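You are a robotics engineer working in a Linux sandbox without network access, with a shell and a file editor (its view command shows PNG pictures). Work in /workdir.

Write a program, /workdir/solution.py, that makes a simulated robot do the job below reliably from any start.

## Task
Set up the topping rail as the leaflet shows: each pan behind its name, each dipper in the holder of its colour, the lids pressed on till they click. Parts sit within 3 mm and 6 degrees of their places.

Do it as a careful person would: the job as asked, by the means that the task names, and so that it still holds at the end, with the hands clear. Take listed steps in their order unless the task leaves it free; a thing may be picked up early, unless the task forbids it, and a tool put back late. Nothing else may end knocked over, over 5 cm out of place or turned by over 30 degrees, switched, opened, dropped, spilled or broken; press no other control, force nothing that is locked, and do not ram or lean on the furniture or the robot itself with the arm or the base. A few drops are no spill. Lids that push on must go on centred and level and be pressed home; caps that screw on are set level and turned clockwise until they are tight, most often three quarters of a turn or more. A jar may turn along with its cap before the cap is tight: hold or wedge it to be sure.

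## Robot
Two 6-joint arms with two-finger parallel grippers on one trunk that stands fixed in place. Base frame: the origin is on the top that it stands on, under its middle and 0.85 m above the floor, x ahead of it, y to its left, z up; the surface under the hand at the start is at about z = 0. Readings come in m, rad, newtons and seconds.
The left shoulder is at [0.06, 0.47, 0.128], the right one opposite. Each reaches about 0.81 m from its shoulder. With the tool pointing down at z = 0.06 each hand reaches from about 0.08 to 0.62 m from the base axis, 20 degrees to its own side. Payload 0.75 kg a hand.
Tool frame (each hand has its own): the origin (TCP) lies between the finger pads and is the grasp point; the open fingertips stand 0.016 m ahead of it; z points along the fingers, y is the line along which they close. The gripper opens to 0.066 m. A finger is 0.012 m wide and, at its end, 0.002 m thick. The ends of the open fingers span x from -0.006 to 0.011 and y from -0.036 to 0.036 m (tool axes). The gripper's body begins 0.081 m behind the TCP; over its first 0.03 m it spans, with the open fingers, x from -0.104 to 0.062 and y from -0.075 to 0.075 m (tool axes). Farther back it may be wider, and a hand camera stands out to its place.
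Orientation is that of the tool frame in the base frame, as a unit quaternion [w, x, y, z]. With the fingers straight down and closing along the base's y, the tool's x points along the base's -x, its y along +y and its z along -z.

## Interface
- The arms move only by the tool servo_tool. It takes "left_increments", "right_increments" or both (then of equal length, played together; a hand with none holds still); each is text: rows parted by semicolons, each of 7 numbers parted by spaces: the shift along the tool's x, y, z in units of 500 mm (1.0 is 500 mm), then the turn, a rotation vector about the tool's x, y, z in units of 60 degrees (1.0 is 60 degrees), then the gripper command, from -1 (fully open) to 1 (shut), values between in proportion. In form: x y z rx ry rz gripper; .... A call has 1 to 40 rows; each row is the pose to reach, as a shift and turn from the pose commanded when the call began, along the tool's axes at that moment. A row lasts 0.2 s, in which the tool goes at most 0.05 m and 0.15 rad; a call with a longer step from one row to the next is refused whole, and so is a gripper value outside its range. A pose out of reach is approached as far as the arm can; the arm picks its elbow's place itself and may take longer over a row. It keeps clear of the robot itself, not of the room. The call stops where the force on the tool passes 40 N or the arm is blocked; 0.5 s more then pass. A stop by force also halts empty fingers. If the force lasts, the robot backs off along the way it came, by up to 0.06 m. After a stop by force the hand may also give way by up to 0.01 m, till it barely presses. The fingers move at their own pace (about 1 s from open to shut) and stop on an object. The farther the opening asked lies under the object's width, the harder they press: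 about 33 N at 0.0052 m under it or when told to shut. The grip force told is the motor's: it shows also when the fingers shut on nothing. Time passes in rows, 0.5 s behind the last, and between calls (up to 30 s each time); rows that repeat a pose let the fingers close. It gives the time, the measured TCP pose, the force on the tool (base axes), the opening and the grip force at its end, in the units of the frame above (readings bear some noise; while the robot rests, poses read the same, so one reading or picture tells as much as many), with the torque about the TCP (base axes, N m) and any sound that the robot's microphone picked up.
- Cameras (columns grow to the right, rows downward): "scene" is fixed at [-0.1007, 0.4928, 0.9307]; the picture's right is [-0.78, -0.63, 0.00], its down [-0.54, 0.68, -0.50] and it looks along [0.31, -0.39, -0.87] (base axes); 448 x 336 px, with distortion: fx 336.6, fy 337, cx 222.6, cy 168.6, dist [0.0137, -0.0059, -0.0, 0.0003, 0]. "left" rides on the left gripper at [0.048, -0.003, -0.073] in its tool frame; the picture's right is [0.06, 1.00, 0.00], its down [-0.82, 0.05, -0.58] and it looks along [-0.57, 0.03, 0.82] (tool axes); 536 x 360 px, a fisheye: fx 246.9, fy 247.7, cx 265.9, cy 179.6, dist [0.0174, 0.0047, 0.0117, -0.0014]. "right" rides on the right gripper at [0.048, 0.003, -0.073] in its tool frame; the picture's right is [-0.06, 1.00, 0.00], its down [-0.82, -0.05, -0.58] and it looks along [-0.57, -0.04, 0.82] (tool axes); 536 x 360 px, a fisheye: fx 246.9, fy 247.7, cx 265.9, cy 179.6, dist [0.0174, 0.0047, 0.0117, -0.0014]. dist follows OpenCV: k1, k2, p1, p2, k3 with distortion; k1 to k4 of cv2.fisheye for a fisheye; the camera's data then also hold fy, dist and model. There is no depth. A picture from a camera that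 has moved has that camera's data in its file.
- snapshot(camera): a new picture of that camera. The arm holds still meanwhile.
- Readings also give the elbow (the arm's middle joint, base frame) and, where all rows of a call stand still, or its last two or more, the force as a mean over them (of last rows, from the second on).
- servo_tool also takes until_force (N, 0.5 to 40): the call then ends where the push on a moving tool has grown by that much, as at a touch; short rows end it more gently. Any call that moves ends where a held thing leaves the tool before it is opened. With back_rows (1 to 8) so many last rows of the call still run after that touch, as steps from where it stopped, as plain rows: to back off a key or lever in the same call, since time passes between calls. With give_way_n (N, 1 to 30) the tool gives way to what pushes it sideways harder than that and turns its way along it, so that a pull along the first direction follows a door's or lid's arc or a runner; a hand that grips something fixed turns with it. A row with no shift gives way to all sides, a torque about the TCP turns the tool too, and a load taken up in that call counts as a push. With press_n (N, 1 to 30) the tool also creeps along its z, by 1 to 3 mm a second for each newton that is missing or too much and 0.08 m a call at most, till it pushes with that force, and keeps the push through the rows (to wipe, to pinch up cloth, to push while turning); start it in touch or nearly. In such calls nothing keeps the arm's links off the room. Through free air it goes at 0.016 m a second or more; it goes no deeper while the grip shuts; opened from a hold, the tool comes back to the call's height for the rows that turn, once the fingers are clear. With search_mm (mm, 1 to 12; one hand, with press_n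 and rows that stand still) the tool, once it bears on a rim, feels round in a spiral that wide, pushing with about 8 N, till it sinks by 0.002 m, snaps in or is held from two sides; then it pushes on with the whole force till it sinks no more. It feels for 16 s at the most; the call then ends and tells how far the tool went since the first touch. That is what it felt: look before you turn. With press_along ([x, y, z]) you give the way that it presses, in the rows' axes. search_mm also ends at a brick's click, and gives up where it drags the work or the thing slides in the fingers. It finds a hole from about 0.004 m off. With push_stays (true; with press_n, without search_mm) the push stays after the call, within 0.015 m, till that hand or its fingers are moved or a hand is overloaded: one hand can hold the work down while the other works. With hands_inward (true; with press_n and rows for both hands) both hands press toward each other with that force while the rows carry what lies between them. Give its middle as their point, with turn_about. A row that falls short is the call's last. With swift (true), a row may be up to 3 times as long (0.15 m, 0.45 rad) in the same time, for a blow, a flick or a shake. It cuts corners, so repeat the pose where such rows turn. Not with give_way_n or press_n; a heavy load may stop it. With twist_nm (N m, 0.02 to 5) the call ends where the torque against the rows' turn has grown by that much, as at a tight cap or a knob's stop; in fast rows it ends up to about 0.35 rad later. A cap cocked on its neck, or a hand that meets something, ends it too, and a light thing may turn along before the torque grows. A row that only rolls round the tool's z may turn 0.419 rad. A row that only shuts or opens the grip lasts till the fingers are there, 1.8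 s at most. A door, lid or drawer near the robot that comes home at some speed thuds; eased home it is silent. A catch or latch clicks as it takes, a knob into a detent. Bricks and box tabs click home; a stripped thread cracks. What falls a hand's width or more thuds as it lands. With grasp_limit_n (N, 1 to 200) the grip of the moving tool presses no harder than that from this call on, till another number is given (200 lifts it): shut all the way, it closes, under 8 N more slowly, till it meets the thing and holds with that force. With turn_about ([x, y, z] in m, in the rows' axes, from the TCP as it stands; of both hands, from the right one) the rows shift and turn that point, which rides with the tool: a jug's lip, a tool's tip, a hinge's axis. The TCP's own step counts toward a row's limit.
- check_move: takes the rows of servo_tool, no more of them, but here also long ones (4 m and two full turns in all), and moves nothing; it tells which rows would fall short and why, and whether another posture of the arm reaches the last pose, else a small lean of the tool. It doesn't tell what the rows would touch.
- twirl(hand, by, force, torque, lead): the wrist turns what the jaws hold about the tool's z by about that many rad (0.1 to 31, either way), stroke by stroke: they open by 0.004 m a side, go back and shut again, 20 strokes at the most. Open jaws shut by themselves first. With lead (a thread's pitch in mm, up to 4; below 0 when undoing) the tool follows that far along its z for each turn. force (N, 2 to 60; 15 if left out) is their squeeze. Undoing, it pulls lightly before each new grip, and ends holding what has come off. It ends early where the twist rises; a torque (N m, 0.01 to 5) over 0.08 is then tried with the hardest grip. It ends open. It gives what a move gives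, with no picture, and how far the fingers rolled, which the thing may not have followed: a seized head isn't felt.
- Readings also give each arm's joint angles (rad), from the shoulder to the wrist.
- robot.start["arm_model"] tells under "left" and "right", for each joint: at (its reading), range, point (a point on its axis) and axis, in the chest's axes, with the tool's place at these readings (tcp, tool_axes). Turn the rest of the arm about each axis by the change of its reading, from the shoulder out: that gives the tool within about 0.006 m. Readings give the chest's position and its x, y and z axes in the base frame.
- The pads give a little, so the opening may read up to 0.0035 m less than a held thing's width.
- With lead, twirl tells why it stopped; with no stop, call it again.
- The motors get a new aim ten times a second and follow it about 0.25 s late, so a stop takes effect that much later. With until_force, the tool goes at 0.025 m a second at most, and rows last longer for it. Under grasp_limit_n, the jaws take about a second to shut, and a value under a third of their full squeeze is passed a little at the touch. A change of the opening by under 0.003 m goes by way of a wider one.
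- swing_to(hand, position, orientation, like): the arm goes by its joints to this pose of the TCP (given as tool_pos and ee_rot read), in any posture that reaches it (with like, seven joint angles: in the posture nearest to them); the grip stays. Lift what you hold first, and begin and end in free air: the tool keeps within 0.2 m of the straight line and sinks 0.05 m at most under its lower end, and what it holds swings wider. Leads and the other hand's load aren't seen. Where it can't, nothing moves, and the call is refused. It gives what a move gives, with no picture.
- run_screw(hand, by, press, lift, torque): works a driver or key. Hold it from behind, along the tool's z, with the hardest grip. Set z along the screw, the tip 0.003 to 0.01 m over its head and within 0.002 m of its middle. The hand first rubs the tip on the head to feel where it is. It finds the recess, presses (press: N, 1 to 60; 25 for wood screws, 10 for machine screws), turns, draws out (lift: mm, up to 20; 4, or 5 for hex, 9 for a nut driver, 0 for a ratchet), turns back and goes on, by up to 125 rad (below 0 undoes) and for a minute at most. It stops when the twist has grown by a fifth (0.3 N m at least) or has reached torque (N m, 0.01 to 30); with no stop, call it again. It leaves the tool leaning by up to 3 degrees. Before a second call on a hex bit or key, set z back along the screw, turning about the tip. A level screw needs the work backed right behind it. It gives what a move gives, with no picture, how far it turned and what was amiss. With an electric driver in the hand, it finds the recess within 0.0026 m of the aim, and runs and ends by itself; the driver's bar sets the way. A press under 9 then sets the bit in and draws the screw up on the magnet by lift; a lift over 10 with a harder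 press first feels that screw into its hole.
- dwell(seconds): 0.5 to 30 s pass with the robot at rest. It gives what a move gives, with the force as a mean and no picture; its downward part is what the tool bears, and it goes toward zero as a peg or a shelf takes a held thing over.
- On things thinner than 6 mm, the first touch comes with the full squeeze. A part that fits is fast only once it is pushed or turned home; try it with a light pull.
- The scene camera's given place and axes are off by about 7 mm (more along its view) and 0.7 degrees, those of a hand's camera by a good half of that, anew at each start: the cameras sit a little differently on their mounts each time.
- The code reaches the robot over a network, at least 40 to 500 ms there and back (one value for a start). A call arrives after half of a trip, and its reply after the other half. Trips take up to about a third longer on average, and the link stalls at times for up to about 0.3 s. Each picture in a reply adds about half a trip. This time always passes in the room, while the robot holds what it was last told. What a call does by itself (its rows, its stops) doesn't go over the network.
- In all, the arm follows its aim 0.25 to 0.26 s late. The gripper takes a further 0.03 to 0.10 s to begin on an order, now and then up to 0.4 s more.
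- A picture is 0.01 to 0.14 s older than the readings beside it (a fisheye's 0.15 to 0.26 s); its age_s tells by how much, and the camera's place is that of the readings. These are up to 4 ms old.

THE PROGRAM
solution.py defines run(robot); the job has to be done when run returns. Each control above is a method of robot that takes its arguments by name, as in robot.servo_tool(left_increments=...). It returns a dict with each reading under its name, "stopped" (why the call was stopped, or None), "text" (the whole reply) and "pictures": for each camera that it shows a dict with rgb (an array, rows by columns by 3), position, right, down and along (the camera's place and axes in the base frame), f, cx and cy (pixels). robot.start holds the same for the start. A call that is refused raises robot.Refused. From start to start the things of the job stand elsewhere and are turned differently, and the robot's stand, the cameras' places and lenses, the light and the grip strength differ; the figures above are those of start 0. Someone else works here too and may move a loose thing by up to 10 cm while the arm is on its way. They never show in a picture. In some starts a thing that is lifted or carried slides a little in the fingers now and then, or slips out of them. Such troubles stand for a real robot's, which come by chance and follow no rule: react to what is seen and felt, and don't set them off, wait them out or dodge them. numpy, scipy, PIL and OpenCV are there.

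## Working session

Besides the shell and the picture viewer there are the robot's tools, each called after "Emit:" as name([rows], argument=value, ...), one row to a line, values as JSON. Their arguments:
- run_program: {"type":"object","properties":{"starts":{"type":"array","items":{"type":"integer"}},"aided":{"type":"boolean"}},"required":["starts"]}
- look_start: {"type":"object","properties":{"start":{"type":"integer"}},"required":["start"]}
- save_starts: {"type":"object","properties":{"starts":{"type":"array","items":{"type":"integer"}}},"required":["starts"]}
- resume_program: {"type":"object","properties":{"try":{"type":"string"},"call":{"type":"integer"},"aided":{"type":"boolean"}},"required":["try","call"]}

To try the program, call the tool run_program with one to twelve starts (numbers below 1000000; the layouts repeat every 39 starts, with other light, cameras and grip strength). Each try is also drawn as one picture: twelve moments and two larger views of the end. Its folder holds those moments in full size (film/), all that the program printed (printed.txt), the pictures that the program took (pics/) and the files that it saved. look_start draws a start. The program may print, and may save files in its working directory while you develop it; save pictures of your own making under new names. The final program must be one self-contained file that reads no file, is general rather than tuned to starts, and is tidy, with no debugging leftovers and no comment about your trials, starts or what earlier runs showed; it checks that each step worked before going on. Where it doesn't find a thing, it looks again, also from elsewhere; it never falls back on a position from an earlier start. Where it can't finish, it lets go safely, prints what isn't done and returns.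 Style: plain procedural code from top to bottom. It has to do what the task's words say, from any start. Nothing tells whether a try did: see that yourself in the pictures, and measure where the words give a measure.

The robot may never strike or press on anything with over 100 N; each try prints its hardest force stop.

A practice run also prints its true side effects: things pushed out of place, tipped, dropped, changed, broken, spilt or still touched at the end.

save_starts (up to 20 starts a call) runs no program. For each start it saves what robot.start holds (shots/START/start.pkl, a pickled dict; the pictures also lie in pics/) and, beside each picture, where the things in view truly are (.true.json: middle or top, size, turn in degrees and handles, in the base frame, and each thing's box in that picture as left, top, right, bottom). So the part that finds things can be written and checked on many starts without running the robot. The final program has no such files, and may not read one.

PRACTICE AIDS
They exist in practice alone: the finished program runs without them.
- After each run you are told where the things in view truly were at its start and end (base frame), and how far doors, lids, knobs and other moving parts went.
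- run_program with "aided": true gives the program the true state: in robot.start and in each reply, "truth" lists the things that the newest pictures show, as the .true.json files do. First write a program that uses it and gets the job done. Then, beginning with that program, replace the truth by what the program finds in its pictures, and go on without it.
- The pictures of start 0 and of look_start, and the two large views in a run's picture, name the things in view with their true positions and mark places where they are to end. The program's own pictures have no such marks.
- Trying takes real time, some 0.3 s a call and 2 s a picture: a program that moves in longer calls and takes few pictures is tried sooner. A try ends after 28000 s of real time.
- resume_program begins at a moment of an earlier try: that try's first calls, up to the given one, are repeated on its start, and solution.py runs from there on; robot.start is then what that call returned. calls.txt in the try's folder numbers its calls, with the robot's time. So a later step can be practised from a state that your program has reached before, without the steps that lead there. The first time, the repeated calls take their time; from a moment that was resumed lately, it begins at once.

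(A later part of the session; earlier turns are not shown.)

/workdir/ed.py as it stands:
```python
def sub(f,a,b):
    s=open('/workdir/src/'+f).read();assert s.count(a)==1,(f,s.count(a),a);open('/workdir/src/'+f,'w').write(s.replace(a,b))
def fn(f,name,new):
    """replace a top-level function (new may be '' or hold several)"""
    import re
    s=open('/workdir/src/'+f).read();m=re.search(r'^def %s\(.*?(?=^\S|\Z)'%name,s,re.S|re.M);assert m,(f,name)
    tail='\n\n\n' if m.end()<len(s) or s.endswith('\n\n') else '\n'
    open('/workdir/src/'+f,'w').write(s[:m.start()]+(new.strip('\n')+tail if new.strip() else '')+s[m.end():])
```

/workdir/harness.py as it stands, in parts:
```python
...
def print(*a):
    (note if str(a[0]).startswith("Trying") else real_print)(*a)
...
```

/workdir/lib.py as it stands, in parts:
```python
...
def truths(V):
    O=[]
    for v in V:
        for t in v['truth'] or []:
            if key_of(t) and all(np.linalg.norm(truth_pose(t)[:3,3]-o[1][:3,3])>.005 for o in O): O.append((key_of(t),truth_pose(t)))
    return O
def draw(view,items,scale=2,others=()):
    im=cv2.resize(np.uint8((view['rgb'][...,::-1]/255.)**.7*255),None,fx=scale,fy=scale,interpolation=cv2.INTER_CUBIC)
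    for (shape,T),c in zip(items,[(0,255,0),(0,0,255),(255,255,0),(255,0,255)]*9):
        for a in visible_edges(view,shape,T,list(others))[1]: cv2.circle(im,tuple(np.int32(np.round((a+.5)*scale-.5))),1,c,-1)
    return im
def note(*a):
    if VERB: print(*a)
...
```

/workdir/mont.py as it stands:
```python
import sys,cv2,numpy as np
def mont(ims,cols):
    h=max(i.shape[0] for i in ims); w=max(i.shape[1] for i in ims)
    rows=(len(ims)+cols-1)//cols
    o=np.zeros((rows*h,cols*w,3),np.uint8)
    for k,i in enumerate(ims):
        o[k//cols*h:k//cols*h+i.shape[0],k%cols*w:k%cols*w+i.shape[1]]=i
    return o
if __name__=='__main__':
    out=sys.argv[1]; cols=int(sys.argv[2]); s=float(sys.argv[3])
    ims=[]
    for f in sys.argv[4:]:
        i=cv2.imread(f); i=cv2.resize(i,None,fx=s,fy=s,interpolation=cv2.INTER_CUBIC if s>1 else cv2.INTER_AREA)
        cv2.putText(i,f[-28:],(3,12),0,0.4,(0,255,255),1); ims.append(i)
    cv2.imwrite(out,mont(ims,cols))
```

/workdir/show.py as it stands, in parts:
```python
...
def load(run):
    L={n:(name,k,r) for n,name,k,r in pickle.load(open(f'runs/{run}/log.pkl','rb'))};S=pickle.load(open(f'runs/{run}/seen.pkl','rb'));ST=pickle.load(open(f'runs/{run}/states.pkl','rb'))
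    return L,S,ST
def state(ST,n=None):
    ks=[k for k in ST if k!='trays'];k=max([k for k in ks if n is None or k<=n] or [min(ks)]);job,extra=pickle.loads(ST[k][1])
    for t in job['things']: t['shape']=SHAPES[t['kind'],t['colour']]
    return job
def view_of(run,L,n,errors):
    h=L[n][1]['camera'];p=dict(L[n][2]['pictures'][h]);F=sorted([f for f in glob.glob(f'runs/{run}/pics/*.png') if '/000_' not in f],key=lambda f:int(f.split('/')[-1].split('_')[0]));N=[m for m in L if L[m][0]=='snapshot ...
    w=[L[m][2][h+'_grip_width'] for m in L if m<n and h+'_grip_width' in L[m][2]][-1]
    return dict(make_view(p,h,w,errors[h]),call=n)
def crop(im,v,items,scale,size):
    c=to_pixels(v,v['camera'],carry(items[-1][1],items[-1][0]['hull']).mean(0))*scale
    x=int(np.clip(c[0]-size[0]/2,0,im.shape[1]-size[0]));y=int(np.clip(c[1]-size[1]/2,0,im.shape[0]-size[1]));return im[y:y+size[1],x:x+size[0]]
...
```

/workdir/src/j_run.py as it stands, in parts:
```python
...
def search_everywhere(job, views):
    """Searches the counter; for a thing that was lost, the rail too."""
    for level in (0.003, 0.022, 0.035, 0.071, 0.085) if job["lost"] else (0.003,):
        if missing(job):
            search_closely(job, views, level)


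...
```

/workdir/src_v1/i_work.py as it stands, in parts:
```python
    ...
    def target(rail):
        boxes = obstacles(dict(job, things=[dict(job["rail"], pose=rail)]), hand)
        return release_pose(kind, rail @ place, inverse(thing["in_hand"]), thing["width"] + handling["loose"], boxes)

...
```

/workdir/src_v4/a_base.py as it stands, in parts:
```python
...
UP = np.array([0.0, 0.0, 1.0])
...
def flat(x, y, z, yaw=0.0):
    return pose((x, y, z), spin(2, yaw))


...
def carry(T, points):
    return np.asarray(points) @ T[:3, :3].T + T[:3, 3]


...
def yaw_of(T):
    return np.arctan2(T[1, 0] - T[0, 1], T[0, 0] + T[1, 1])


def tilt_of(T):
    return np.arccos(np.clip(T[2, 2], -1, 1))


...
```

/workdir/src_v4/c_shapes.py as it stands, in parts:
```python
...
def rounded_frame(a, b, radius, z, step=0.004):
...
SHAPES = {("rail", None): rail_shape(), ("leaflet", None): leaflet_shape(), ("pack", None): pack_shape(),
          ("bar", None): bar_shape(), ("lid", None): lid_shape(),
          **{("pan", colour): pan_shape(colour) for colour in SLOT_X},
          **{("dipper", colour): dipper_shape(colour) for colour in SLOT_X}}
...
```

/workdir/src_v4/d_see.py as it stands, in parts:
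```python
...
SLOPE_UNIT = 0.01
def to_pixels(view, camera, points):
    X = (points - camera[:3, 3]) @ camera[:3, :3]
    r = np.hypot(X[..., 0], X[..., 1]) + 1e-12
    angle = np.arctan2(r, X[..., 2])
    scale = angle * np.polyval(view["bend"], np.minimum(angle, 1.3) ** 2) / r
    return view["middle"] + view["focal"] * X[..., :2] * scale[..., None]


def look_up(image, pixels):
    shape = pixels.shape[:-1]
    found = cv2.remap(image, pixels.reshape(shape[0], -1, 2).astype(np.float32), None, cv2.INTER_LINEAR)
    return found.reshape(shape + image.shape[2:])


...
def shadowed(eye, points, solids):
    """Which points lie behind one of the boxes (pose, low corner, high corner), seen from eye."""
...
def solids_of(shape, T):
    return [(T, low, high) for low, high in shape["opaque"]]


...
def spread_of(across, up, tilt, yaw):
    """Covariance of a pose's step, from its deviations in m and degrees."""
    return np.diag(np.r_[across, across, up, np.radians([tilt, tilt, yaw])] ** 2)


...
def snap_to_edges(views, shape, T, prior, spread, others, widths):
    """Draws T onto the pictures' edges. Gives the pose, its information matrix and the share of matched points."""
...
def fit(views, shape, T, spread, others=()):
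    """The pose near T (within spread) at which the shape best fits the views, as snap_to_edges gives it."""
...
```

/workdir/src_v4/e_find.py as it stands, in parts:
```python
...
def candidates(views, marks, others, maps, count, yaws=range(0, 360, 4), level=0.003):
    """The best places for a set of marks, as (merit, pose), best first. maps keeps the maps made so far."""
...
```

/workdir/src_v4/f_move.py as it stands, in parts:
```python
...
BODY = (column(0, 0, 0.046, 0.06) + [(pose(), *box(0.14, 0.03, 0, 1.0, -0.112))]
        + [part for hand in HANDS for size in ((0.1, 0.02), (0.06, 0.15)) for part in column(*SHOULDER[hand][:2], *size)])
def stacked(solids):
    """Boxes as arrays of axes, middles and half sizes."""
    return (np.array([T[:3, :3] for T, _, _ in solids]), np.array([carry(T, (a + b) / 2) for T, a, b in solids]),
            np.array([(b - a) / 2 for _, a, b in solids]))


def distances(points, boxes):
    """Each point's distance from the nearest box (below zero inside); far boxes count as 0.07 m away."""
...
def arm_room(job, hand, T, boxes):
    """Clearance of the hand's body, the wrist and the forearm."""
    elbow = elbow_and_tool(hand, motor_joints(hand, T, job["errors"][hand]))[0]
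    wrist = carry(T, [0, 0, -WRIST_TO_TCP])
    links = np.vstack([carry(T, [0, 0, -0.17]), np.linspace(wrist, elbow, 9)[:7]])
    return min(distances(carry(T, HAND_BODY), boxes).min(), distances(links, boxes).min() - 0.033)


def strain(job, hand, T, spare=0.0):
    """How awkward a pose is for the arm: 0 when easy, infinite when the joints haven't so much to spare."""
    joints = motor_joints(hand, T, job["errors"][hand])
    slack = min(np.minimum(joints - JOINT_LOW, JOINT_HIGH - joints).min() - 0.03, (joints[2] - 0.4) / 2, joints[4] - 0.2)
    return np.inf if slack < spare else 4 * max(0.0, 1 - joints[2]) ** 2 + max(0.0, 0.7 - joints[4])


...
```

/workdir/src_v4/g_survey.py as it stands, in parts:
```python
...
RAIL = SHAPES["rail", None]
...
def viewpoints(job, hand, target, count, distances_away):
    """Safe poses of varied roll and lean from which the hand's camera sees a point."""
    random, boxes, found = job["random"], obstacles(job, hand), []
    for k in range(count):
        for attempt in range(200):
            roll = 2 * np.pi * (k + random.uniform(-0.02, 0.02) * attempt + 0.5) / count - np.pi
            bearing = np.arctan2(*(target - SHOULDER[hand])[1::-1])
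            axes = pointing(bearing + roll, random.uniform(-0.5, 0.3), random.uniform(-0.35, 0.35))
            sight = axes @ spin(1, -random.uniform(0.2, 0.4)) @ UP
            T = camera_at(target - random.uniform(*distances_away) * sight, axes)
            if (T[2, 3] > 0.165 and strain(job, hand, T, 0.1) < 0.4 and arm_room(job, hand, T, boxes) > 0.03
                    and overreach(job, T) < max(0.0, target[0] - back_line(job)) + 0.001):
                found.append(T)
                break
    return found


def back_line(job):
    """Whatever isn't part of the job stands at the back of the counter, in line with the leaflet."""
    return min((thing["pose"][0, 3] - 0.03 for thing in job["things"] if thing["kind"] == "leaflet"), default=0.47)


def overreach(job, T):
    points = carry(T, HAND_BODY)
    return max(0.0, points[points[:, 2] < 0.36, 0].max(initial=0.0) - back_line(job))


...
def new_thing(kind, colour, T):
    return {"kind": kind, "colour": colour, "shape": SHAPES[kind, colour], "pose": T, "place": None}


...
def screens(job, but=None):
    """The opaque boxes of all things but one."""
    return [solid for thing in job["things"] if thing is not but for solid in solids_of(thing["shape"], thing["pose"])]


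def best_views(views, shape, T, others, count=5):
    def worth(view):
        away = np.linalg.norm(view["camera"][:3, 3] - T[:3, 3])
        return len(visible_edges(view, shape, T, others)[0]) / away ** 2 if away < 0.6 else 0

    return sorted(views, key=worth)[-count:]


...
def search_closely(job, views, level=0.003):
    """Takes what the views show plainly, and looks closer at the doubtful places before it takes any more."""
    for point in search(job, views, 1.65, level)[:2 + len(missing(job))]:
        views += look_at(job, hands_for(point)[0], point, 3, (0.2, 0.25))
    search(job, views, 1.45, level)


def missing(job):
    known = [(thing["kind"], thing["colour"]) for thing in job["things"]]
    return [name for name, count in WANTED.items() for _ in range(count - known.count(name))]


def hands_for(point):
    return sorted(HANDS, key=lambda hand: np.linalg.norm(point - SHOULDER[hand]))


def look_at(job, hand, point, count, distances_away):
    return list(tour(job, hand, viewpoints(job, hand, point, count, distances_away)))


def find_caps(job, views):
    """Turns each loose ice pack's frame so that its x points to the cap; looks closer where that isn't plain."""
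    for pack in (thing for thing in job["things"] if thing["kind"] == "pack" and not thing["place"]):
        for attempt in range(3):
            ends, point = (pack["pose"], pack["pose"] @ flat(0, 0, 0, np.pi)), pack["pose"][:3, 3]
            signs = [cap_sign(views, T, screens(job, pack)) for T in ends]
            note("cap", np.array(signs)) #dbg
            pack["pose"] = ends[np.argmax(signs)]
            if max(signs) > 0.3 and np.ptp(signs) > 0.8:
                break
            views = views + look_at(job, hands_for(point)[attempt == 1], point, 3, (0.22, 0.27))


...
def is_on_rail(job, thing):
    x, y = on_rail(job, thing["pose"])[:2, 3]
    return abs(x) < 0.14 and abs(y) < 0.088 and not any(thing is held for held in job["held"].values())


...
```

```bash
cd /workdir; export OMP_NUM_THREADS=1 OPENBLAS_NUM_THREADS=1; cat > x1.py <<'E'
from show import *
run='021_start126';L,S,ST=load(run);job=state(ST,100)
N=[m for m in L if L[m][0]=='snapshot' and m<min(k for k in ST if k!='trays')]
V=[view_of(run,L,n,job['errors']) for n in N]
T=flat(.5049,-.141,.001,np.radians(7));sh=SHAPES['bar',None]
oth=solids_of(RAIL,job['rail']['pose'])
B=best_views(V,sh,T,oth,6)
ims=[]
for v in B:
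    im=draw(v,[],2);im=crop(im,v,[(sh,T)],2,(500,400)).copy();cv2.putText(im,str(v['call']),(3,14),0,.5,(0,255,255),1);ims.append(im)
cv2.imwrite('v/a.png',mont(ims,3))
E
python3 x1.py; grep -h "found bar" runs/019_*/notes.txt runs/020_*/notes.txt runs/021_*/notes.txt | awk '{print}' | head -70
```

```text
found bar None [ 149.7 -225.7    0.3] 4 tilt 0.3 1.87
found bar None [ 295.1 -215.7    4.9] 92 tilt 0.2 1.87
found bar None [ 289.3 -273.2    5.4] 89 tilt 2.8 1.96
found bar None [ 224.1 -457.6    5.3] 91 tilt 0.3 2.01
found bar None [ 223.6 -415.6    5.4] 91 tilt 0.1 1.96
found bar None [146.1 -81.1   0.9] 21 tilt 0.3 1.97
found bar None [ 275.4 -219.4    6.7] 90 tilt 0.3 1.82
found bar None [ 289.6 -333.5    4.9] 90 tilt 0.4 1.90
found bar None [ 124.2 -153.     0.4] 177 tilt 0.2 1.89
found bar None [ 216.5 -269.     6.4] 65 tilt 0.5 1.89
found bar None [ 613.5 -215.     0.5] 31 tilt 0.3 1.52
found bar None [ 211.6 -370.4    5.9] 94 tilt 0.2 1.93
found bar None [  65.5 -346.7   -1.2] 86 tilt 0.7 1.70
found bar None [198.6 -68.2   1.5] 19 tilt 0.3 1.92
found bar None [ 231.7 -282.6    6.4] 88 tilt 0.2 1.91
found bar None [ 104.7 -124.1    1.3] 123 tilt 0.6 1.90
found bar None [ 480.6 -617.    -0.3] 114 tilt 0.0 1.81
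found bar None [ 287.7 -337.9    6.7] 80 tilt 0.2 1.84
found bar None [  61.  -280.2    1.5] 53 tilt 0.1 1.84
found bar None [ 230.2 -260.8    5.6] 95 tilt 0.1 1.94
found bar None [ 575.9 -356.5    2.4] 134 tilt 0.3 1.64
found bar None [168.8 -30.7   1.4] 40 tilt 0.3 1.94
found bar None [ 243.  -445.1    1. ] 86 tilt 0.3 1.90
found bar None [ 124.4 -213.6    1.1] 30 tilt 0.4 1.75
found bar None [ 446.  -556.8    0.4] 75 tilt 0.3 1.57
found bar None [  92.5 -271.4    0.9] 134 tilt 0.3 1.85
found bar None [ 437.3 -236.6    1.5] 35 tilt 0.1 1.71
found bar None [ 254.8 -309.1    5.4] 149 tilt 0.3 1.91
found bar None [125.2 -65.1   0.2] 97 tilt 0.3 1.81
found bar None [ 155.9 -101.5   -0.3] 2 tilt 0.2 1.97
found bar None [ 288.5 -278.3    5.7] 70 tilt 0.2 1.87
found bar None [ 136.9 -100.5    0.5] 52 tilt 0.3 1.96
found bar None [185.9  -4.3   2.3] 65 tilt 0.3 1.90
found bar None [ 287.6 -450.8    5.8] 4 tilt 0.2 1.90
found bar None [  55.9 -227.4    0.5] 52 tilt 0.5 1.74
found bar None [ 260.2 -415.6    4.8] 101 tilt 0.4 1.88
found bar None [146.7  64.6  -9.1] 33 tilt 0.5 1.52
found bar None [ 343.  -162.6    2. ] 0 tilt 1.3 1.49
found bar None [ 375.8 -254.7   70.5] 89 tilt 11.9 1.50
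found bar None [ 373.9 -259.7   71.1] 89 tilt 12.3 1.50
found bar None [ 567.5 -235.4   -3.9] 5 tilt 3.3 1.49
found bar None [ 420.6 -211.    71. ] 178 tilt 9.3 1.49
found bar None [162.9 -38.8   0.2] 158 tilt 0.1 1.90
found bar None [ 278.6 -329.8    5.3] 84 tilt 0.3 1.81
found bar None [ 291.4 -333.6    6.1] 91 tilt 0.3 1.94
found bar None [ 132.8 -287.1    0.4] 4 tilt 0.2 1.91
found bar None [135.1 -49.7   0.5] 41 tilt 0.3 1.87
found bar None [ 128.3 -182.8    2. ] 155 tilt 0.1 1.77
found bar None [138.9 -55.1   2.1] 42 tilt 1.7 1.87
found bar None [141.5 -54.9   4.6] 43 tilt 6.1 1.73
found bar None [ 276.3 -275.1    5.2] 105 tilt 0.1 1.90
found bar None [  97.8 -127.7   -2. ] 93 tilt 0.5 1.88
found bar None [ 284.4 -293.9    5.6] 96 tilt 0.2 1.84
found bar None [110.1 -66.7  -0.3] 89 tilt 0.4 1.81
found bar None [ 119.9 -210.5    1.9] 170 tilt 0.2 1.69
found bar None [497.1  47.8   1. ] 20 tilt 0.2 1.52
found bar None [ 150.6 -304.9    1.8] 162 tilt 0.1 2.00
found bar None [ 262.3 -332.1    5.8] 71 tilt 0.1 1.93
found bar None [ 120.4 -201.5    1. ] 137 tilt 0.3 1.92
found bar None [ 538.9 -244.     0.3] 6 tilt 0.6 1.75
```

View /workdir/v/a.png

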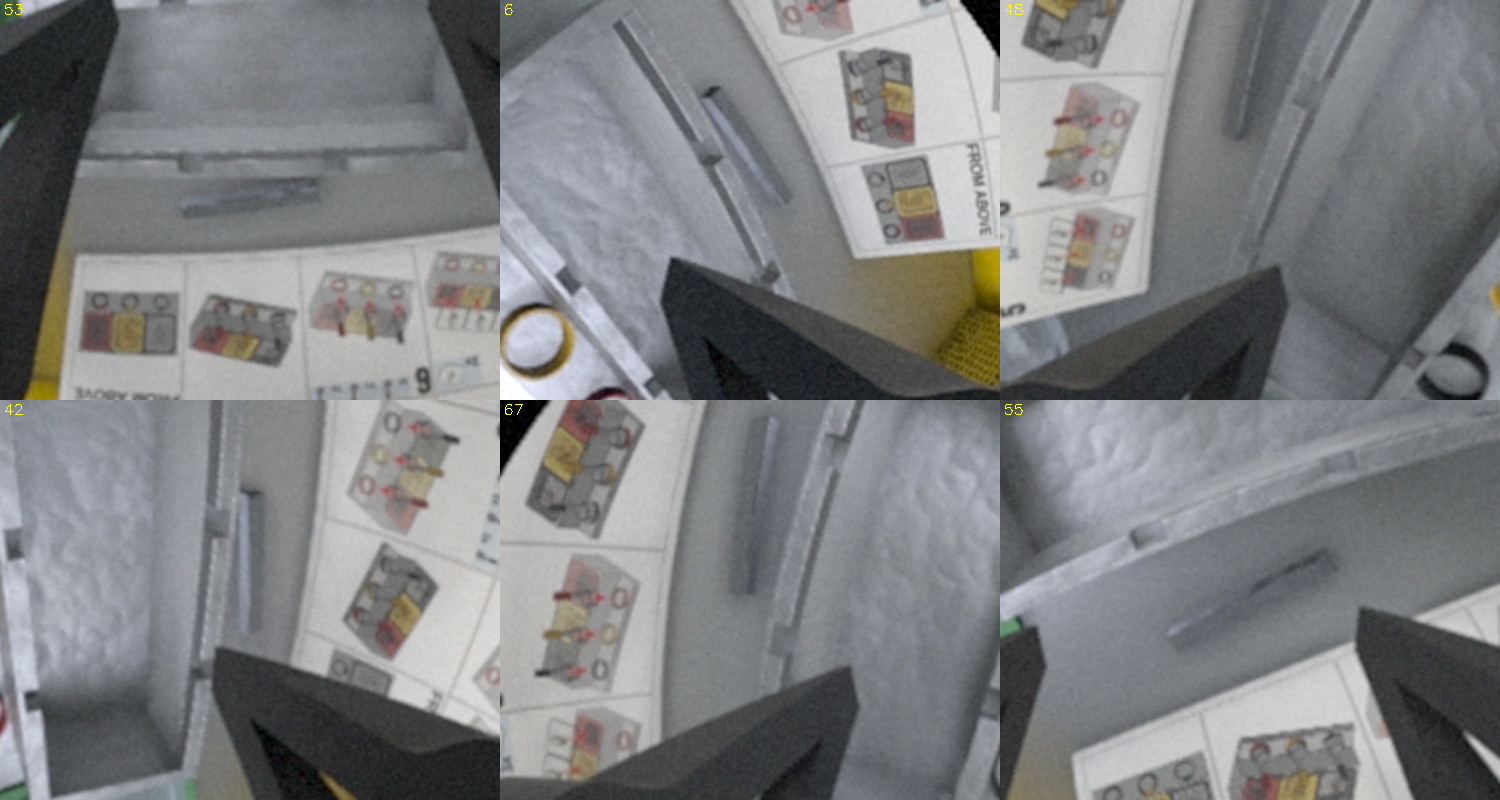

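```bash
cd /workdir; export OMP_NUM_THREADS=1 OPENBLAS_NUM_THREADS=1; cat > bardata.py <<'E'
from show import *
import lib; lib.VERB=False
def survey(run):
    L,S,ST=load(run);first=min(k for k in ST if k!='trays');job=state(ST,first)
    N=[m for m in L if L[m][0]=='snapshot' and m<first]
    V=[view_of(run,L,n,job['errors']) for n in N]
    tr=truths([{'truth':L[n][2].get('truth')} for n in N[::-1]])
    return job,V,tr
if __name__=='__main__':
  out={}
  for run in sys.argv[2:]:
    run=run.split('/')[-1]
    job,V,tr=survey(run);job['things']=[t for t in job['things'] if t['kind']!='bar']
    sh=SHAPES['bar',None];others=screens(job);bars=[T for k,T in tr if k[0]=='bar']
    taken=[(t["pose"], *p) for t in job["things"] for p in t["shape"]["opaque"]]+[(t["pose"], lo-.02*UP, hi+.02*UP) for t in job["things"] for lo,hi in t["shape"]["solid"]]
    taken=stacked(BODY+taken);R=[]
    for merit,T in candidates(V,sh['marks'],solids_of(RAIL,job['rail']['pose']),{},25):
        if merit<.45 or distances(carry(T,sh['core']),taken).min()<-.004 or len(R)>8: continue
        F,_,share=fit(best_views(V,sh,T,others),sh,T,spread_of(.003,.003,.5,3),others)
        true=any(np.linalg.norm((F-B)[:2,3])<.012 for B in bars)
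        R.append((true,merit,share,T,F))
    out[run]=R
    print(run,len(bars),' '.join('%s%.2f+%.2f/z%.0f'%('*' if r[0] else '',r[1],r[2],r[4][2,3]*1e3) for r in R if r[0] or r[1]+r[2]>1.25),flush=True)
  pickle.dump(out,open(sys.argv[1],'wb'))
E
R=(runs/019_* runs/020_* runs/021_*); python3 bardata.py bd0.pkl ${R[@]:0:13} > p0.txt & python3 bardata.py bd1.pkl ${R[@]:13} > p1.txt; wait; cat p0.txt p1.txt
```

```text
019_start39 2 *1.01+0.86/z0 *0.99+0.88/z5 0.65+0.66/z-0
019_start42 2 *1.14+0.87/z5 *1.08+0.88/z5 0.82+0.62/z9 0.79+0.75/z1 0.73+0.76/z-1
019_start50 2 *1.05+0.92/z1 *0.93+0.88/z7 0.71+0.72/z-5 0.70+0.73/z-3
019_start53 2 *1.02+0.90/z5 *1.01+0.85/z0 0.74+0.56/z5 0.65+0.60/z-3
019_start58 2 *1.04+0.86/z6 0.74+0.68/z-11 *0.73+0.79/z0 0.67+0.71/z-3 0.65+0.61/z4
019_start67 2 *1.04+0.89/z6 *0.87+0.84/z-1 0.77+0.49/z-1 0.73+0.79/z1 0.73+0.77/z-0 0.70+0.73/z2 0.69+0.69/z-4 0.66+0.72/z-1
020_start108 2 *1.03+0.89/z6 *1.02+0.89/z-0 0.72+0.76/z1 0.69+0.77/z-3 0.62+0.77/z5
020_start46 2 *1.01+0.89/z1 *0.96+0.85/z-0 0.80+0.58/z-3 0.75+0.69/z-1 0.72+0.73/z-3
020_start79 2 *1.00+0.84/z7 *0.95+0.89/z1 0.90+0.50/z-3 0.79+0.53/z7 0.75+0.77/z-4 0.72+0.71/z2 0.69+0.71/z5 0.67+0.73/z4
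020_start80 2 *1.04+0.91/z6 *0.83+0.84/z2
020_start83 2 *1.03+0.91/z-0 *1.00+0.90/z1 0.76+0.53/z7 0.73+0.65/z-3 0.72+0.65/z-5
020_start90 2 *0.94+0.82/z1 *0.82+0.75/z0 0.72+0.69/z-3 0.71+0.69/z-2 0.64+0.71/z13
020_start94 2 *0.93+0.92/z1 *0.87+0.84/z2 0.82+0.53/z6 0.79+0.79/z1 0.78+0.57/z6 0.73+0.79/z1
020_start98 2 *1.01+0.90/z5 *0.94+0.87/z0 0.82+0.60/z6 0.70+0.70/z-5 0.64+0.64/z-1 0.63+0.62/z7
021_start121 2 *1.07+0.91/z-0 *1.01+0.87/z6 0.81+0.62/z1 0.65+0.69/z5
021_start123 2 *1.04+0.92/z0 *1.03+0.88/z2 0.72+0.63/z-2 0.63+0.76/z2
021_start125 2 *1.07+0.82/z6 *0.99+0.75/z1 0.85+0.68/z1 0.83+0.72/z12 0.70+0.55/z-7 0.65+0.68/z5 0.65+0.62/z2 0.61+0.70/z6
021_start126 2 *1.03+0.85/z5 0.81+0.71/z-9 0.78+0.49/z5 0.72+0.68/z-6 *0.70+0.81/z1 0.69+0.61/z1 0.69+0.70/z-3 0.68+0.77/z-3
021_start127 2 *1.01+0.90/z0 *0.97+0.84/z5 0.81+0.51/z-2 0.74+0.55/z-6 0.73+0.72/z-3
021_start130 2 *1.02+0.92/z6 *1.01+0.90/z0 0.81+0.48/z10 0.77+0.50/z-1 0.72+0.70/z-3 0.70+0.70/z-2 0.64+0.70/z-4
021_start132 2 *0.99+0.88/z0 *0.90+0.87/z2 0.82+0.61/z-4 0.75+0.69/z-3
021_start134 2 *1.02+0.88/z6 *0.99+0.90/z-2 0.76+0.71/z-5 0.67+0.85/z0
021_start135 2 *1.00+0.84/z6 *0.94+0.87/z-0 0.68+0.74/z-4
021_start138 2 *0.84+0.84/z2 *0.75+0.77/z1 0.64+0.63/z-8 0.62+0.63/z-3
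021_start139 2 *1.08+0.91/z2 *1.05+0.88/z6 0.79+0.53/z-1 0.75+0.68/z-7 0.71+0.73/z-6
021_start140 2 *1.03+0.89/z1 *0.89+0.86/z0 0.68+0.62/z5 0.68+0.67/z-3 0.62+0.68/z-1
```

```bash
cd /workdir; export OMP_NUM_THREADS=1 OPENBLAS_NUM_THREADS=1; cat > x1.py <<'E'
from bardata import *
D={**pickle.load(open('bd0.pkl','rb')),**pickle.load(open('bd1.pkl','rb'))};sh=SHAPES['bar',None];ims=[]
for run,R in D.items():
    pick=[r for r in R if (not r[0] and r[1]+r[2]>1.46) or (r[0] and r[1]+r[2]<1.6)]
    if not pick: continue
    job,V,tr=survey(run);job['things']=[t for t in job['things'] if t['kind']!='bar']
    for r in pick:
        v=best_views(V,sh,r[4],screens(job))[-1]
        im=crop(draw(v,[(sh,r[4])],1.5),v,[(sh,r[4])],1.5,(250,250)).copy();cv2.putText(im,'%s %s %.2f'%(run[9:],'TRUE' if r[0] else 'false',r[1]+r[2]),(3,14),0,.5,(0,255,255),1);ims.append(im)
cv2.imwrite('v/a.png',mont(ims,6))
E
python3 x1.py
```

```text
(no output)
```

View /workdir/v/a.png

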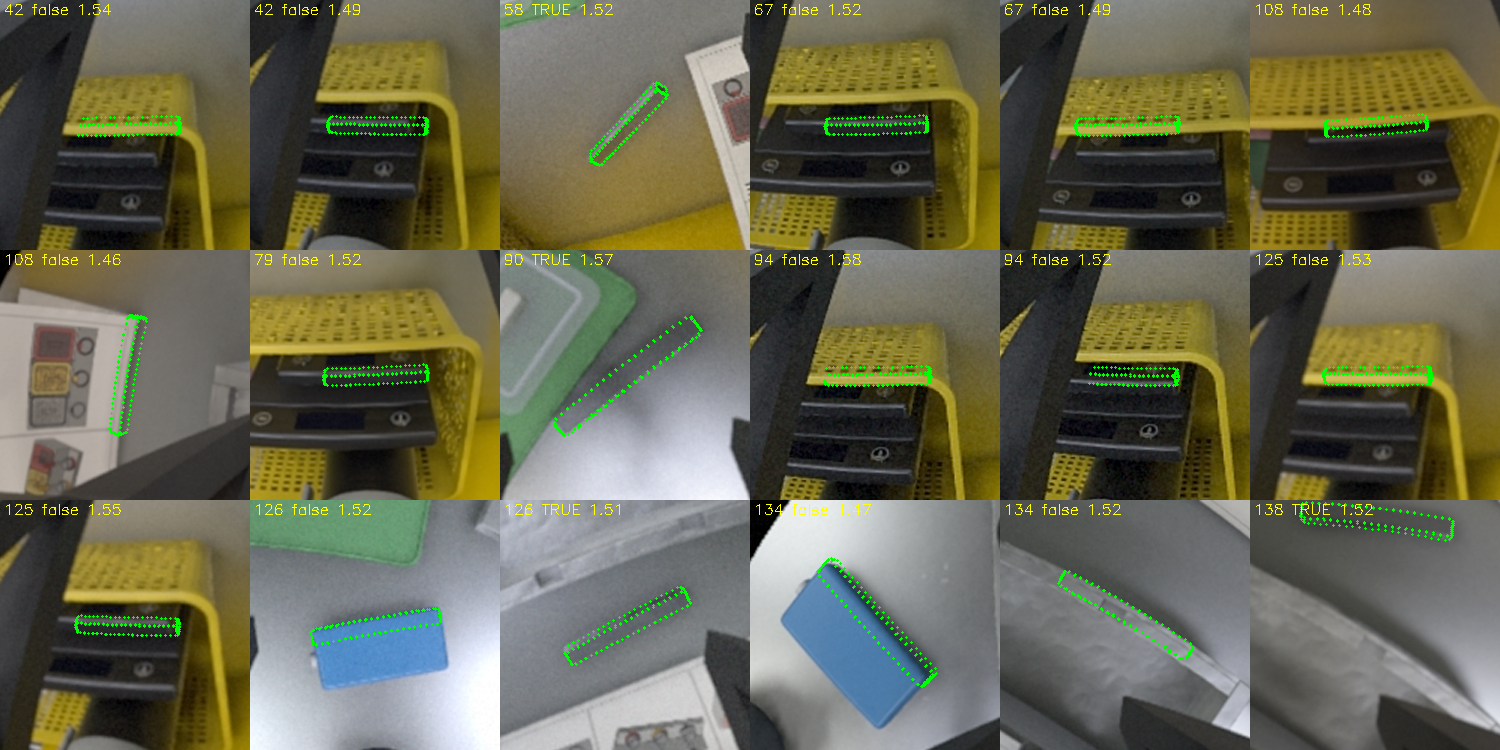

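```bash
cd /workdir; export OMP_NUM_THREADS=1 OPENBLAS_NUM_THREADS=1; cat > x2.py <<'E'
from bardata import *
D=pickle.load(open(sys.argv[1],'rb'));sh=SHAPES['bar',None]
def ring(off): return rounded_frame(.007+off,.057+off,off,.007,.005)
RING=np.vstack([ring(o) for o in (.014,.02)])[:,:3]
def clutter(v,T,others):
    P=carry(T,RING);px=to_pixels(v,v['camera'],P)
    ok=(look_up(v['clear'],px[:,None])[:,0]>.99)
    s=np.sqrt(sum((look_up(v['slopes'][k],px[:,None])[:,0].astype(float)**2).mean(1) for k in (0,1)))*SLOPE_UNIT
    s=np.maximum(s-2*v['grain'],0);ok&=~shadowed(v['camera'][:3,3],P,others)
    return (s/(s+2))[ok].sum(),ok.sum()
for run,R in D.items():
    job,V,tr=survey(run);job['things']=[t for t in job['things'] if t['kind']!='bar']
    big=[(t['pose'],lo-.003,hi+.003) for t in job['things'] for lo,hi in t['shape']['opaque']+t['shape']['solid'][:2]*(t['kind'] in('pack',))]
    out=[]
    for true,merit,share,T,F in R:
        if not true and merit+share<1.38: continue
        B=best_views(V,sh,T,big)
        G,_,s2=fit(B,sh,T,spread_of(.003,.001,.5,3),big)
        per=[snap_to_edges([v],sh,G,G,spread_of(.0003,.0003,.1,.2),big,(1.0,))[2] for v in B]
        c=np.sum([clutter(v,G,big) for v in B],0)
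        out.append('%s%.2f+%.2f s%.2f med%.2f c%.2f z%.0f'%('*' if true else '',merit,share,s2,np.median(per),c[0]/(c[1]+1),G[2,3]*1e3))
    print(run[9:],' | '.join(out),flush=True)
E
python3 x2.py bd0.pkl > p0.txt & python3 x2.py bd1.pkl > p1.txt; wait; cat p0.txt p1.txt
```

```text
39 *1.01+0.86 s0.86 med0.84 c0.21 z1 | *0.99+0.88 s0.88 med0.87 c0.17 z5
42 *1.14+0.87 s0.89 med0.86 c0.41 z5 | *1.08+0.88 s0.90 med0.88 c0.47 z5 | 0.82+0.62 s0.54 med0.61 c0.38 z4 | 0.79+0.75 s0.76 med0.00 c0.58 z3 | 0.73+0.76 s0.74 med0.00 c0.59 z2
50 *1.05+0.92 s0.92 med0.91 c0.18 z1 | *0.93+0.88 s0.89 med0.88 c0.18 z6 | 0.71+0.72 s0.70 med0.68 c0.17 z-2 | 0.70+0.73 s0.72 med0.70 c0.14 z-0
53 *1.02+0.90 s0.90 med0.88 c0.17 z5 | *1.01+0.85 s0.85 med0.87 c0.19 z1
58 *1.04+0.86 s0.86 med0.82 c0.30 z6 | 0.74+0.68 s0.47 med0.35 c0.27 z2 | *0.73+0.79 s0.79 med0.83 c0.15 z1 | 0.67+0.71 s0.69 med0.67 c0.12 z-1
67 *1.04+0.89 s0.89 med0.87 c0.24 z6 | *0.87+0.84 s0.84 med0.82 c0.56 z-1 | 0.73+0.79 s0.78 med0.00 c0.59 z3 | 0.73+0.77 s0.79 med0.00 c0.61 z3 | 0.70+0.73 s0.74 med0.00 c0.64 z3 | 0.69+0.69 s0.67 med0.69 c0.13 z0 | 0.66+0.72 s0.71 med0.00 c0.60 z2
108 *1.03+0.89 s0.89 med0.85 c0.26 z6 | *1.02+0.89 s0.89 med0.90 c0.29 z0 | 0.72+0.76 s0.76 med0.59 c0.67 z2 | 0.69+0.77 s0.76 med0.75 c0.14 z-1 | 0.62+0.77 s0.76 med0.40 c0.66 z3
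46 *1.01+0.89 s0.89 med0.87 c0.10 z2 | *0.96+0.85 s0.84 med0.76 c0.21 z1 | 0.75+0.69 s0.68 med0.67 c0.22 z2 | 0.72+0.73 s0.72 med0.71 c0.11 z-0
79 *1.00+0.84 s0.86 med0.85 c0.25 z7 | *0.95+0.89 s0.89 med0.85 c0.36 z2 | 0.90+0.50 s0.50 med0.46 c0.20 z1 | 0.75+0.77 s0.72 med0.00 c0.59 z2 | 0.72+0.71 s0.71 med0.00 c0.60 z3 | 0.69+0.71 s0.71 med0.00 c0.67 z4 | 0.67+0.73 s0.73 med0.00 c0.68 z3
80 *1.04+0.91 s0.92 med0.89 c0.25 z5 | *0.83+0.84 s0.84 med0.84 c0.19 z2
83 *1.03+0.91 s0.91 med0.90 c0.22 z0 | *1.00+0.90 s0.90 med0.93 c0.41 z1 | 0.73+0.65 s0.59 med0.54 c0.08 z1
90 *0.94+0.82 s0.82 med0.81 c0.20 z1 | *0.82+0.75 s0.75 med0.78 c0.24 z1 | 0.72+0.69 s0.67 med0.63 c0.55 z-0 | 0.71+0.69 s0.69 med0.68 c0.12 z-1
94 *0.93+0.92 s0.92 med0.92 c0.16 z1 | *0.87+0.84 s0.83 med0.80 c0.20 z2 | 0.79+0.79 s0.80 med0.00 c0.63 z2 | 0.73+0.79 s0.79 med0.00 c0.69 z3
98 *1.01+0.90 s0.90 med0.87 c0.25 z5 | *0.94+0.87 s0.86 med0.85 c0.15 z1 | 0.82+0.60 s0.48 med0.45 c0.13 z4 | 0.70+0.70 s0.69 med0.66 c0.20 z-2
121 *1.07+0.91 s0.91 med0.91 c0.15 z0 | *1.01+0.87 s0.87 med0.86 c0.24 z6 | 0.81+0.62 s0.63 med0.65 c0.11 z3
123 *1.04+0.92 s0.92 med0.92 c0.18 z1 | *1.03+0.88 s0.88 med0.87 c0.10 z2 | 0.63+0.76 s0.76 med0.52 c0.61 z3
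125 *1.07+0.82 s0.85 med0.83 c0.37 z5 | *0.99+0.75 s0.75 med0.74 c0.18 z1 | 0.85+0.68 s0.69 med0.00 c0.57 z3 | 0.83+0.72 s0.68 med0.00 c0.61 z3
126 *1.03+0.85 s0.87 med0.85 c0.34 z5 | 0.81+0.71 s0.46 med0.43 c0.19 z1 | 0.72+0.68 s0.49 med0.45 c0.20 z2 | *0.70+0.81 s0.78 med0.75 c0.12 z2 | 0.69+0.70 s0.70 med0.70 c0.17 z-1 | 0.68+0.77 s0.76 med0.75 c0.15 z-1
127 *1.01+0.90 s0.89 med0.89 c0.18 z1 | *0.97+0.84 s0.84 med0.87 c0.22 z5 | 0.73+0.72 s0.67 med0.60 c0.11 z1
130 *1.02+0.92 s0.92 med0.89 c0.19 z6 | *1.01+0.90 s0.90 med0.89 c0.25 z1 | 0.72+0.70 s0.68 med0.65 c0.09 z1 | 0.70+0.70 s0.69 med0.70 c0.15 z-0
132 *0.99+0.88 s0.88 med0.88 c0.22 z1 | *0.90+0.87 s0.87 med0.88 c0.16 z2 | 0.82+0.61 s0.58 med0.56 c0.15 z1 | 0.75+0.69 s0.67 med0.66 c0.12 z-1
134 *1.02+0.88 s0.88 med0.87 c0.20 z6 | *0.99+0.90 s0.90 med0.88 c0.15 z-1 | 0.76+0.71 s0.67 med0.60 c0.10 z2 | 0.67+0.85 s0.22 med0.00 c0.18 z2
135 *1.00+0.84 s0.86 med0.86 c0.17 z5 | *0.94+0.87 s0.88 med0.88 c0.19 z0 | 0.68+0.74 s0.73 med0.71 c0.14 z-1
138 *0.84+0.84 s0.84 med0.84 c0.21 z2 | *0.75+0.77 s0.77 med0.80 c0.12 z2
139 *1.08+0.91 s0.91 med0.90 c0.23 z2 | *1.05+0.88 s0.88 med0.88 c0.27 z6 | 0.75+0.68 s0.66 med0.71 c0.14 z-3 | 0.71+0.73 s0.70 med0.72 c0.30 z-2
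140 *1.03+0.89 s0.89 med0.88 c0.17 z1 | *0.89+0.86 s0.86 med0.84 c0.14 z1
```

```bash
cd /workdir; cat > x1.py <<'E'
import glob,re,collections
F=collections.defaultdict(list);C=collections.defaultdict(list)
for f in sorted(glob.glob('runs/019_*/notes.txt')+glob.glob('runs/02[01]_*/notes.txt')):
    L=open(f).read().splitlines();cands={};late=False
    for l in L:
        if l.startswith('MOVE'): late=True
        m=re.match(r'\s*cand (\w+) (\w+) (\[.*\]) (-?\d+) (\S+) (\S+)',l)
        if m: cands[(m[1],m[2],m[3])]=[float(m[5]),float(m[6]),False,late]
        m=re.match(r'found (\w+) (\w+) (\[.*\]) ',l)
        if m: c=cands[(m[1],m[2],m[3])];c[2]=True;F[m[1]].append((round(c[0]+c[1],2),c[1],'L' if late else '',f.split('/')[1][9:]))
    for k,c in cands.items():
        if not c[2] and k[0]!='bar': C[k[0]].append((round(c[0]+c[1],2),c[1],'L' if c[3] else '',f.split('/')[1][9:],k[2]))
for k in F: print(k,len(F[k]),sorted(F[k])[:7],'min share',min(x[1] for x in F[k]));print('   not',sorted(C[k])[-5:])
E
python3 x1.py
```

```text
leaflet 26 [(1.63, 0.92, '', '53'), (1.66, 0.93, '', '140'), (1.71, 0.94, '', '108'), (1.73, 0.93, '', '79'), (1.75, 0.94, '', '98'), (1.77, 0.9, '', '67'), (1.77, 0.94, '', '121')] min share 0.9
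   not [(1.54, 0.82, '', '46', '[571.6  18.3   3.5]'), (1.59, 0.75, '', '127', '[555.  -35.8   3.3]'), (1.62, 0.83, '', '126', '[565.3 -92.4  -1.7]'), (1.64, 0.83, '', '134', '[532.8 112.   -0.5]'), (1.67, 0.82, '', '94', '[504.5 -26.2   4.4]')]
pan 84 [(1.67, 0.77, '', '130'), (1.68, 0.76, '', '53'), (1.71, 0.81, '', '108'), (1.74, 0.81, '', '135'), (1.75, 0.82, '', '134'), (1.77, 0.76, '', '58'), (1.77, 0.79, '', '50')] min share 0.73
   not [(1.39, 0.72, '', '67', '[ 579.3 -617.7    1.5]'), (1.4, 0.69, '', '67', '[ 576.4 -582.     6.7]'), (1.43, 0.66, '', '94', '[ 647.5 -625.7    1. ]'), (1.44, 0.62, '', '42', '[ 646.7 -619.9    0.1]'), (1.49, 0.64, '', '67', '[ 649.6 -565.3    6.2]')]
pack 57 [(1.66, 0.8, '', '98'), (1.71, 0.71, '', '39'), (1.72, 0.71, '', '53'), (1.75, 0.86, '', '83'), (1.76, 0.78, '', '108'), (1.77, 0.84, '', '80'), (1.78, 0.77, '', '90')] min share 0.71
   not [(1.35, 0.7, '', '127', '[225.1 154.1   5.5]'), (1.35, 0.72, '', '125', '[154.  115.4   5.7]'), (1.36, 0.75, '', '58', '[ 70.5 153.4   2.8]'), (1.38, 0.77, '', '126', '[123.1  64.4  -3.9]'), (1.42, 0.74, '', '67', '[ 44.3 189.2   5.9]')]
lid 81 [(1.67, 0.73, '', '126'), (1.67, 0.8, '', '132'), (1.7, 0.79, '', '135'), (1.7, 0.85, '', '98'), (1.71, 0.84, '', '126'), (1.73, 0.78, '', '139'), (1.75, 0.81, '', '46')] min share 0.73
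   not [(1.14, 0.49, '', '83', '[ 227.7 -353.3   -3.5]'), (1.15, 0.52, '', '123', '[ 214.4 -407.5    1.6]'), (1.16, 0.52, '', '130', '[ 462.9 -402.8    5.7]'), (1.4, 0.76, '', '134', '[ 457.5 -365.5    6.8]'), (1.55, 0.76, '', '53', '[ 448.6 -450.     6.1]')]
dipper 82 [(1.67, 0.84, '', '126'), (1.76, 0.82, 'L', '126'), (1.78, 0.82, '', '127'), (1.78, 0.88, '', '94'), (1.8, 0.79, '', '90'), (1.81, 0.82, '', '125'), (1.81, 0.84, '', '130')] min share 0.79
   not [(1.48, 0.69, '', '127', '[ 392.5 -280.8    5.6]'), (1.49, 0.61, 'L', '126', '[ 335.3 -326.8    2.1]'), (1.49, 0.63, 'L', '126', '[ 225.3 -348.1    5.8]'), (1.51, 0.69, '', '130', '[ 270.9 -282.4    5.6]'), (1.56, 0.83, '', '90', '[ 218.9 -292.4    6.1]')]
bar 60 [(1.49, 0.69, 'L', '126'), (1.49, 0.73, 'L', '126'), (1.49, 0.78, 'L', '126'), (1.49, 0.78, 'L', '126'), (1.5, 0.73, 'L', '126'), (1.52, 0.71, '', '126'), (1.52, 0.77, '', '138')] min share 0.69
   not []
```

```bash
cd /workdir; export OMP_NUM_THREADS=1 OPENBLAS_NUM_THREADS=1; cp -r src src_v5; cat ed.py; cat > x1.py <<'E'
from ed import *
G='g_survey'
fn(G,'search','''def is_new(job, kind, colour, T):
    """Whether such a thing is still missing, and no known thing lies just there."""
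    return (kind, colour) in missing(job) and all(np.linalg.norm((thing["pose"] - T)[:3, 3]) > 0.02 for thing in job["things"])


def refined(job, views, kind, colour, T):
    """A thing's pose near T and its share of matched edges: in all views together, and in the median view."""
    shape, others = SHAPES[kind, colour], [(P, low - 0.002, high + 0.002) for P, low, high in screens(job)]
    spread = spread_of(0.003, 0.002, 3 if kind == "pack" or job["lost"] else 0.5, 6 if kind in ("dipper", "leaflet") else 3)
    views = best_views(views, shape, T, others)
    T, _, share = fit(views, shape, T, spread, others)
    return T, share, np.median([snap_to_edges([view], shape, T, T, spread / 100, others, (1.0,))[2] for view in views])


def search(job, views, level):
    """Adds the missing things that the views plainly show at this level. Gives the doubtful finds, the best first."""
    maps, doubtful = {}, []
    for kind, colour in dict.fromkeys(missing(job)):
        shape, found = SHAPES[kind, colour], []
        taken = [(thing["pose"], *part) for thing in job["things"] for part in thing["shape"]["opaque"]]
        if level < 0.01:
            taken += [(thing["pose"], low - 0.02 * UP, high + 0.02 * UP) for thing in job["things"]
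                      for low, high in thing["shape"]["solid"] if not (job["lost"] and thing is job["rail"])]
        taken = stacked(BODY + taken)
        for merit, T in candidates(views, shape["marks"], solids_of(RAIL, job["rail"]["pose"]), maps, 25, level=level):
            if (merit < 0.5 or len(found) > 7 or distances(carry(T, shape["core"]), taken).min() < -0.004
                    or level > 0.01 and not is_on_rail(job, {"pose": T})):
                continue
            T, share, median = refined(job, views, kind, colour, T)
            note("  cand", kind, colour, T[:3, 3] * 1e3, round(np.degrees(yaw_of(T))), "%.2f %.2f %.2f" % (merit, share, median), "%.1f" % (1e3 * distances(carry(T, shape["core"]), taken).min())) #dbg
            if distances(carry(T, shape["core"]), taken).min() > 0.001:
                found.append((merit + share + 0.35 * (kind == "leaflet"), median, T))
        for score, median, T in sorted(found, key=lambda entry: -entry[0]):
            if score > 1.65 and is_new(job, kind, colour, T):
                note("found", kind, colour, T[:3, 3] * 1e3, round(np.degrees(yaw_of(T))), "tilt %.1f" % np.degrees(tilt_of(T)), "%.2f" % score) #dbg
                job["things"].append(new_thing(kind, colour, T))
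            elif score > 1.2:
                doubtful.append((score + 2 * median, kind, colour, T))
    return [entry[1:] for entry in sorted(doubtful, key=lambda entry: -entry[0]) if is_new(job, *entry[1:])]
''')
fn(G,'search_closely','''def search_closely(job, views, level):
    """Takes what the views show plainly, and of the doubtful finds those that closer views bear out."""
    for kind, colour, T in search(job, views, level)[:2 + len(missing(job))]:
        if is_new(job, kind, colour, T):
            views += look_at(job, hands_for(T[:3, 3])[0], T[:3, 3], 4, (0.23, 0.29))
            T, _, median = refined(job, views, kind, colour, T)
            note("closer", kind, colour, T[:3, 3] * 1e3, "%.2f" % median, len(views)) #dbg
            if median > 0.7:
                note("found", kind, colour, T[:3, 3] * 1e3, round(np.degrees(yaw_of(T))), "tilt %.1f" % np.degrees(tilt_of(T)), "%.2f" % median) #dbg
                job["things"].append(new_thing(kind, colour, T))
''')
sub(G,'''            if (T[2, 3] > 0.165 and strain(job, hand, T, 0.1) < 0.4 and arm_room(job, hand, T, boxes) > 0.03
                    and overreach(job, T) < max(0.0, target[0] - back_line(job)) + 0.001):''','''            if (T[2, 3] > 0.165 and strain(job, hand, T, 0.1) < 0.4 and arm_room(job, hand, T, boxes) > 0.03
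                    and overreach(job, T) == 0):''')
sub(G,'point, 3, (0.22, 0.27))','point, 3, (0.23, 0.28))')
E
python3 x1.py; cat > x2.py <<'E'
from bardata import *
import lib
for run in sys.argv[1:]:
    run=run.split('/')[-1];job,V,tr=survey(run);old=job['things'];job['things']=[job['rail']];N=[]
    lib.note=lambda *a:N.append(' '.join(map(str,a)))
    D=search(job,V,.003)
    def lab(k,T): return '*' if any(kk[0]==k and np.linalg.norm((T-B)[:2,3])<(.03 if k=='leaflet' else .012) for kk,B in tr) else 'FALSE'
    bad=[(t['kind'],t['pose'][:3,3]) for t in job['things'] if lab(t['kind'],t['pose'])!='*' and t['kind']!='leaflet']
    print(run[9:],'missing',missing(job),'bad',bad,'leaf',[(t['pose']-o['pose'])[:2,3]*1e3 for t in job['things'] for o in old if t['kind']==o['kind']=='leaflet'],[(k,lab(k,T),round(refined(job,V,k,c,T)[2],2),len(viewpoints(job,hands_for(T[:3,3])[0],T[:3,3],4,(.23,.29)))) for k,c,T in D[:4]],flush=True)
    open('v/%s.txt'%run,'w').write('\n'.join(N))
E
R=(runs/019_* runs/020_* runs/021_*); python3 x2.py ${R[@]:0:13} > p0.txt & python3 x2.py ${R[@]:13} > p1.txt; wait; cat p0.txt p1.txt
```

```text
def sub(f,a,b):
    s=open('/workdir/src/'+f).read();assert s.count(a)==1,(f,s.count(a),a);open('/workdir/src/'+f,'w').write(s.replace(a,b))
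def fn(f,name,new):
    """replace a top-level function (new may be '' or hold several)"""
    import re
    s=open('/workdir/src/'+f).read();m=re.search(r'^def %s\(.*?(?=^\S|\Z)'%name,s,re.S|re.M);assert m,(f,name)
    tail='\n\n\n' if m.end()<len(s) or s.endswith('\n\n') else '\n'
    open('/workdir/src/'+f,'w').write(s[:m.start()]+(new.strip('\n')+tail if new.strip() else '')+s[m.end():])
39 missing [] bad [] leaf [array([-0.01, -0.  ])] []
42 missing [] bad [] leaf [array([-0.,  0.])] []
50 missing [] bad [] leaf [array([-0.01,  0.  ])] []
53 missing [] bad [] leaf [array([0., 0.])] []
58 missing [] bad [] leaf [array([0.  , 0.02])] []
67 missing [] bad [] leaf [array([-0.,  0.])] []
108 missing [] bad [] leaf [array([-0.,  0.])] []
46 missing [] bad [] leaf [array([0.  , 0.01])] []
79 missing [] bad [] leaf [array([-0., -0.])] []
80 missing [] bad [] leaf [array([-0.1 , -0.14])] []
83 missing [] bad [] leaf [array([0.  , 0.01])] []
90 missing [] bad [] leaf [array([-0., -0.])] []
94 missing [] bad [] leaf [array([ 0., -0.])] []
98 missing [] bad [] leaf [array([ 0.01, -0.01])] []
121 missing [] bad [] leaf [array([ 0.02, -0.07])] []
123 missing [] bad [] leaf [array([-0., -0.])] []
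125 missing [] bad [] leaf [array([0., 0.])] []
126 missing [] bad [('bar', array([ 0.15,  0.06, -0.01]))] leaf [array([-0.,  0.])] []
127 missing [] bad [] leaf [array([-0., -0.])] []
130 missing [] bad [] leaf [array([ 0.14, -0.09])] []
132 missing [] bad [] leaf [array([-0.03,  0.19])] []
134 missing [] bad [] leaf [array([-0.,  0.])] []
135 missing [] bad [] leaf [array([0., 0.])] []
138 missing [] bad [] leaf [array([-0.  ,  0.01])] []
139 missing [] bad [] leaf [array([-0.,  0.])] []
140 missing [] bad [] leaf [array([-0.,  0.])] []
Traceback (most recent call last):
  File "/workdir/x1.py", line 3, in <module>
    fn(G,'search','''def is_new(job, kind, colour, T):
    ~~^^^^^^^^^^^^^^^^^^^^^^^^^^^^^^^^^^^^^^^^^^^^^^^^
        """Whether such a thing is still missing, and no known thing lies just there."""
        ^^^^^^^^^^^^^^^^^^^^^^^^^^^^^^^^^^^^^^^^^^^^^^^^^^^^^^^^^^^^^^^^^^^^^^^^^^^^^^^^
    ...<36 lines>...
        return [entry[1:] for entry in sorted(doubtful, key=lambda entry: -entry[0]) if is_new(job, *entry[1:])]
        ^^^^^^^^^^^^^^^^^^^^^^^^^^^^^^^^^^^^^^^^^^^^^^^^^^^^^^^^^^^^^^^^^^^^^^^^^^^^^^^^^^^^^^^^^^^^^^^^^^^^^^^^
    ''')
    ^^^^
  File "/workdir/ed.py", line 6, in fn
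    s=open('/workdir/src/'+f).read();m=re.search(r'^def %s\(.*?(?=^\S|\Z)'%name,s,re.S|re.M);assert m,(f,name)
      ~~~~^^^^^^^^^^^^^^^^^^^
FileNotFoundError: [Errno 2] No such file or directory: '/workdir/src/g_survey'
```

```bash
cd /workdir; export OMP_NUM_THREADS=1 OPENBLAS_NUM_THREADS=1; sed -i "s/^G='g_survey'/G='g_survey.py'/" x1.py; python3 x1.py || exit; R=(runs/019_* runs/020_* runs/021_*); python3 x2.py ${R[@]:0:13} > p0.txt & python3 x2.py ${R[@]:13} > p1.txt; wait; cat p0.txt p1.txt
```

```text
Still running in the background as job /tmp/bash_jobs.1000/1117f05e9170 (pid 15839).
```

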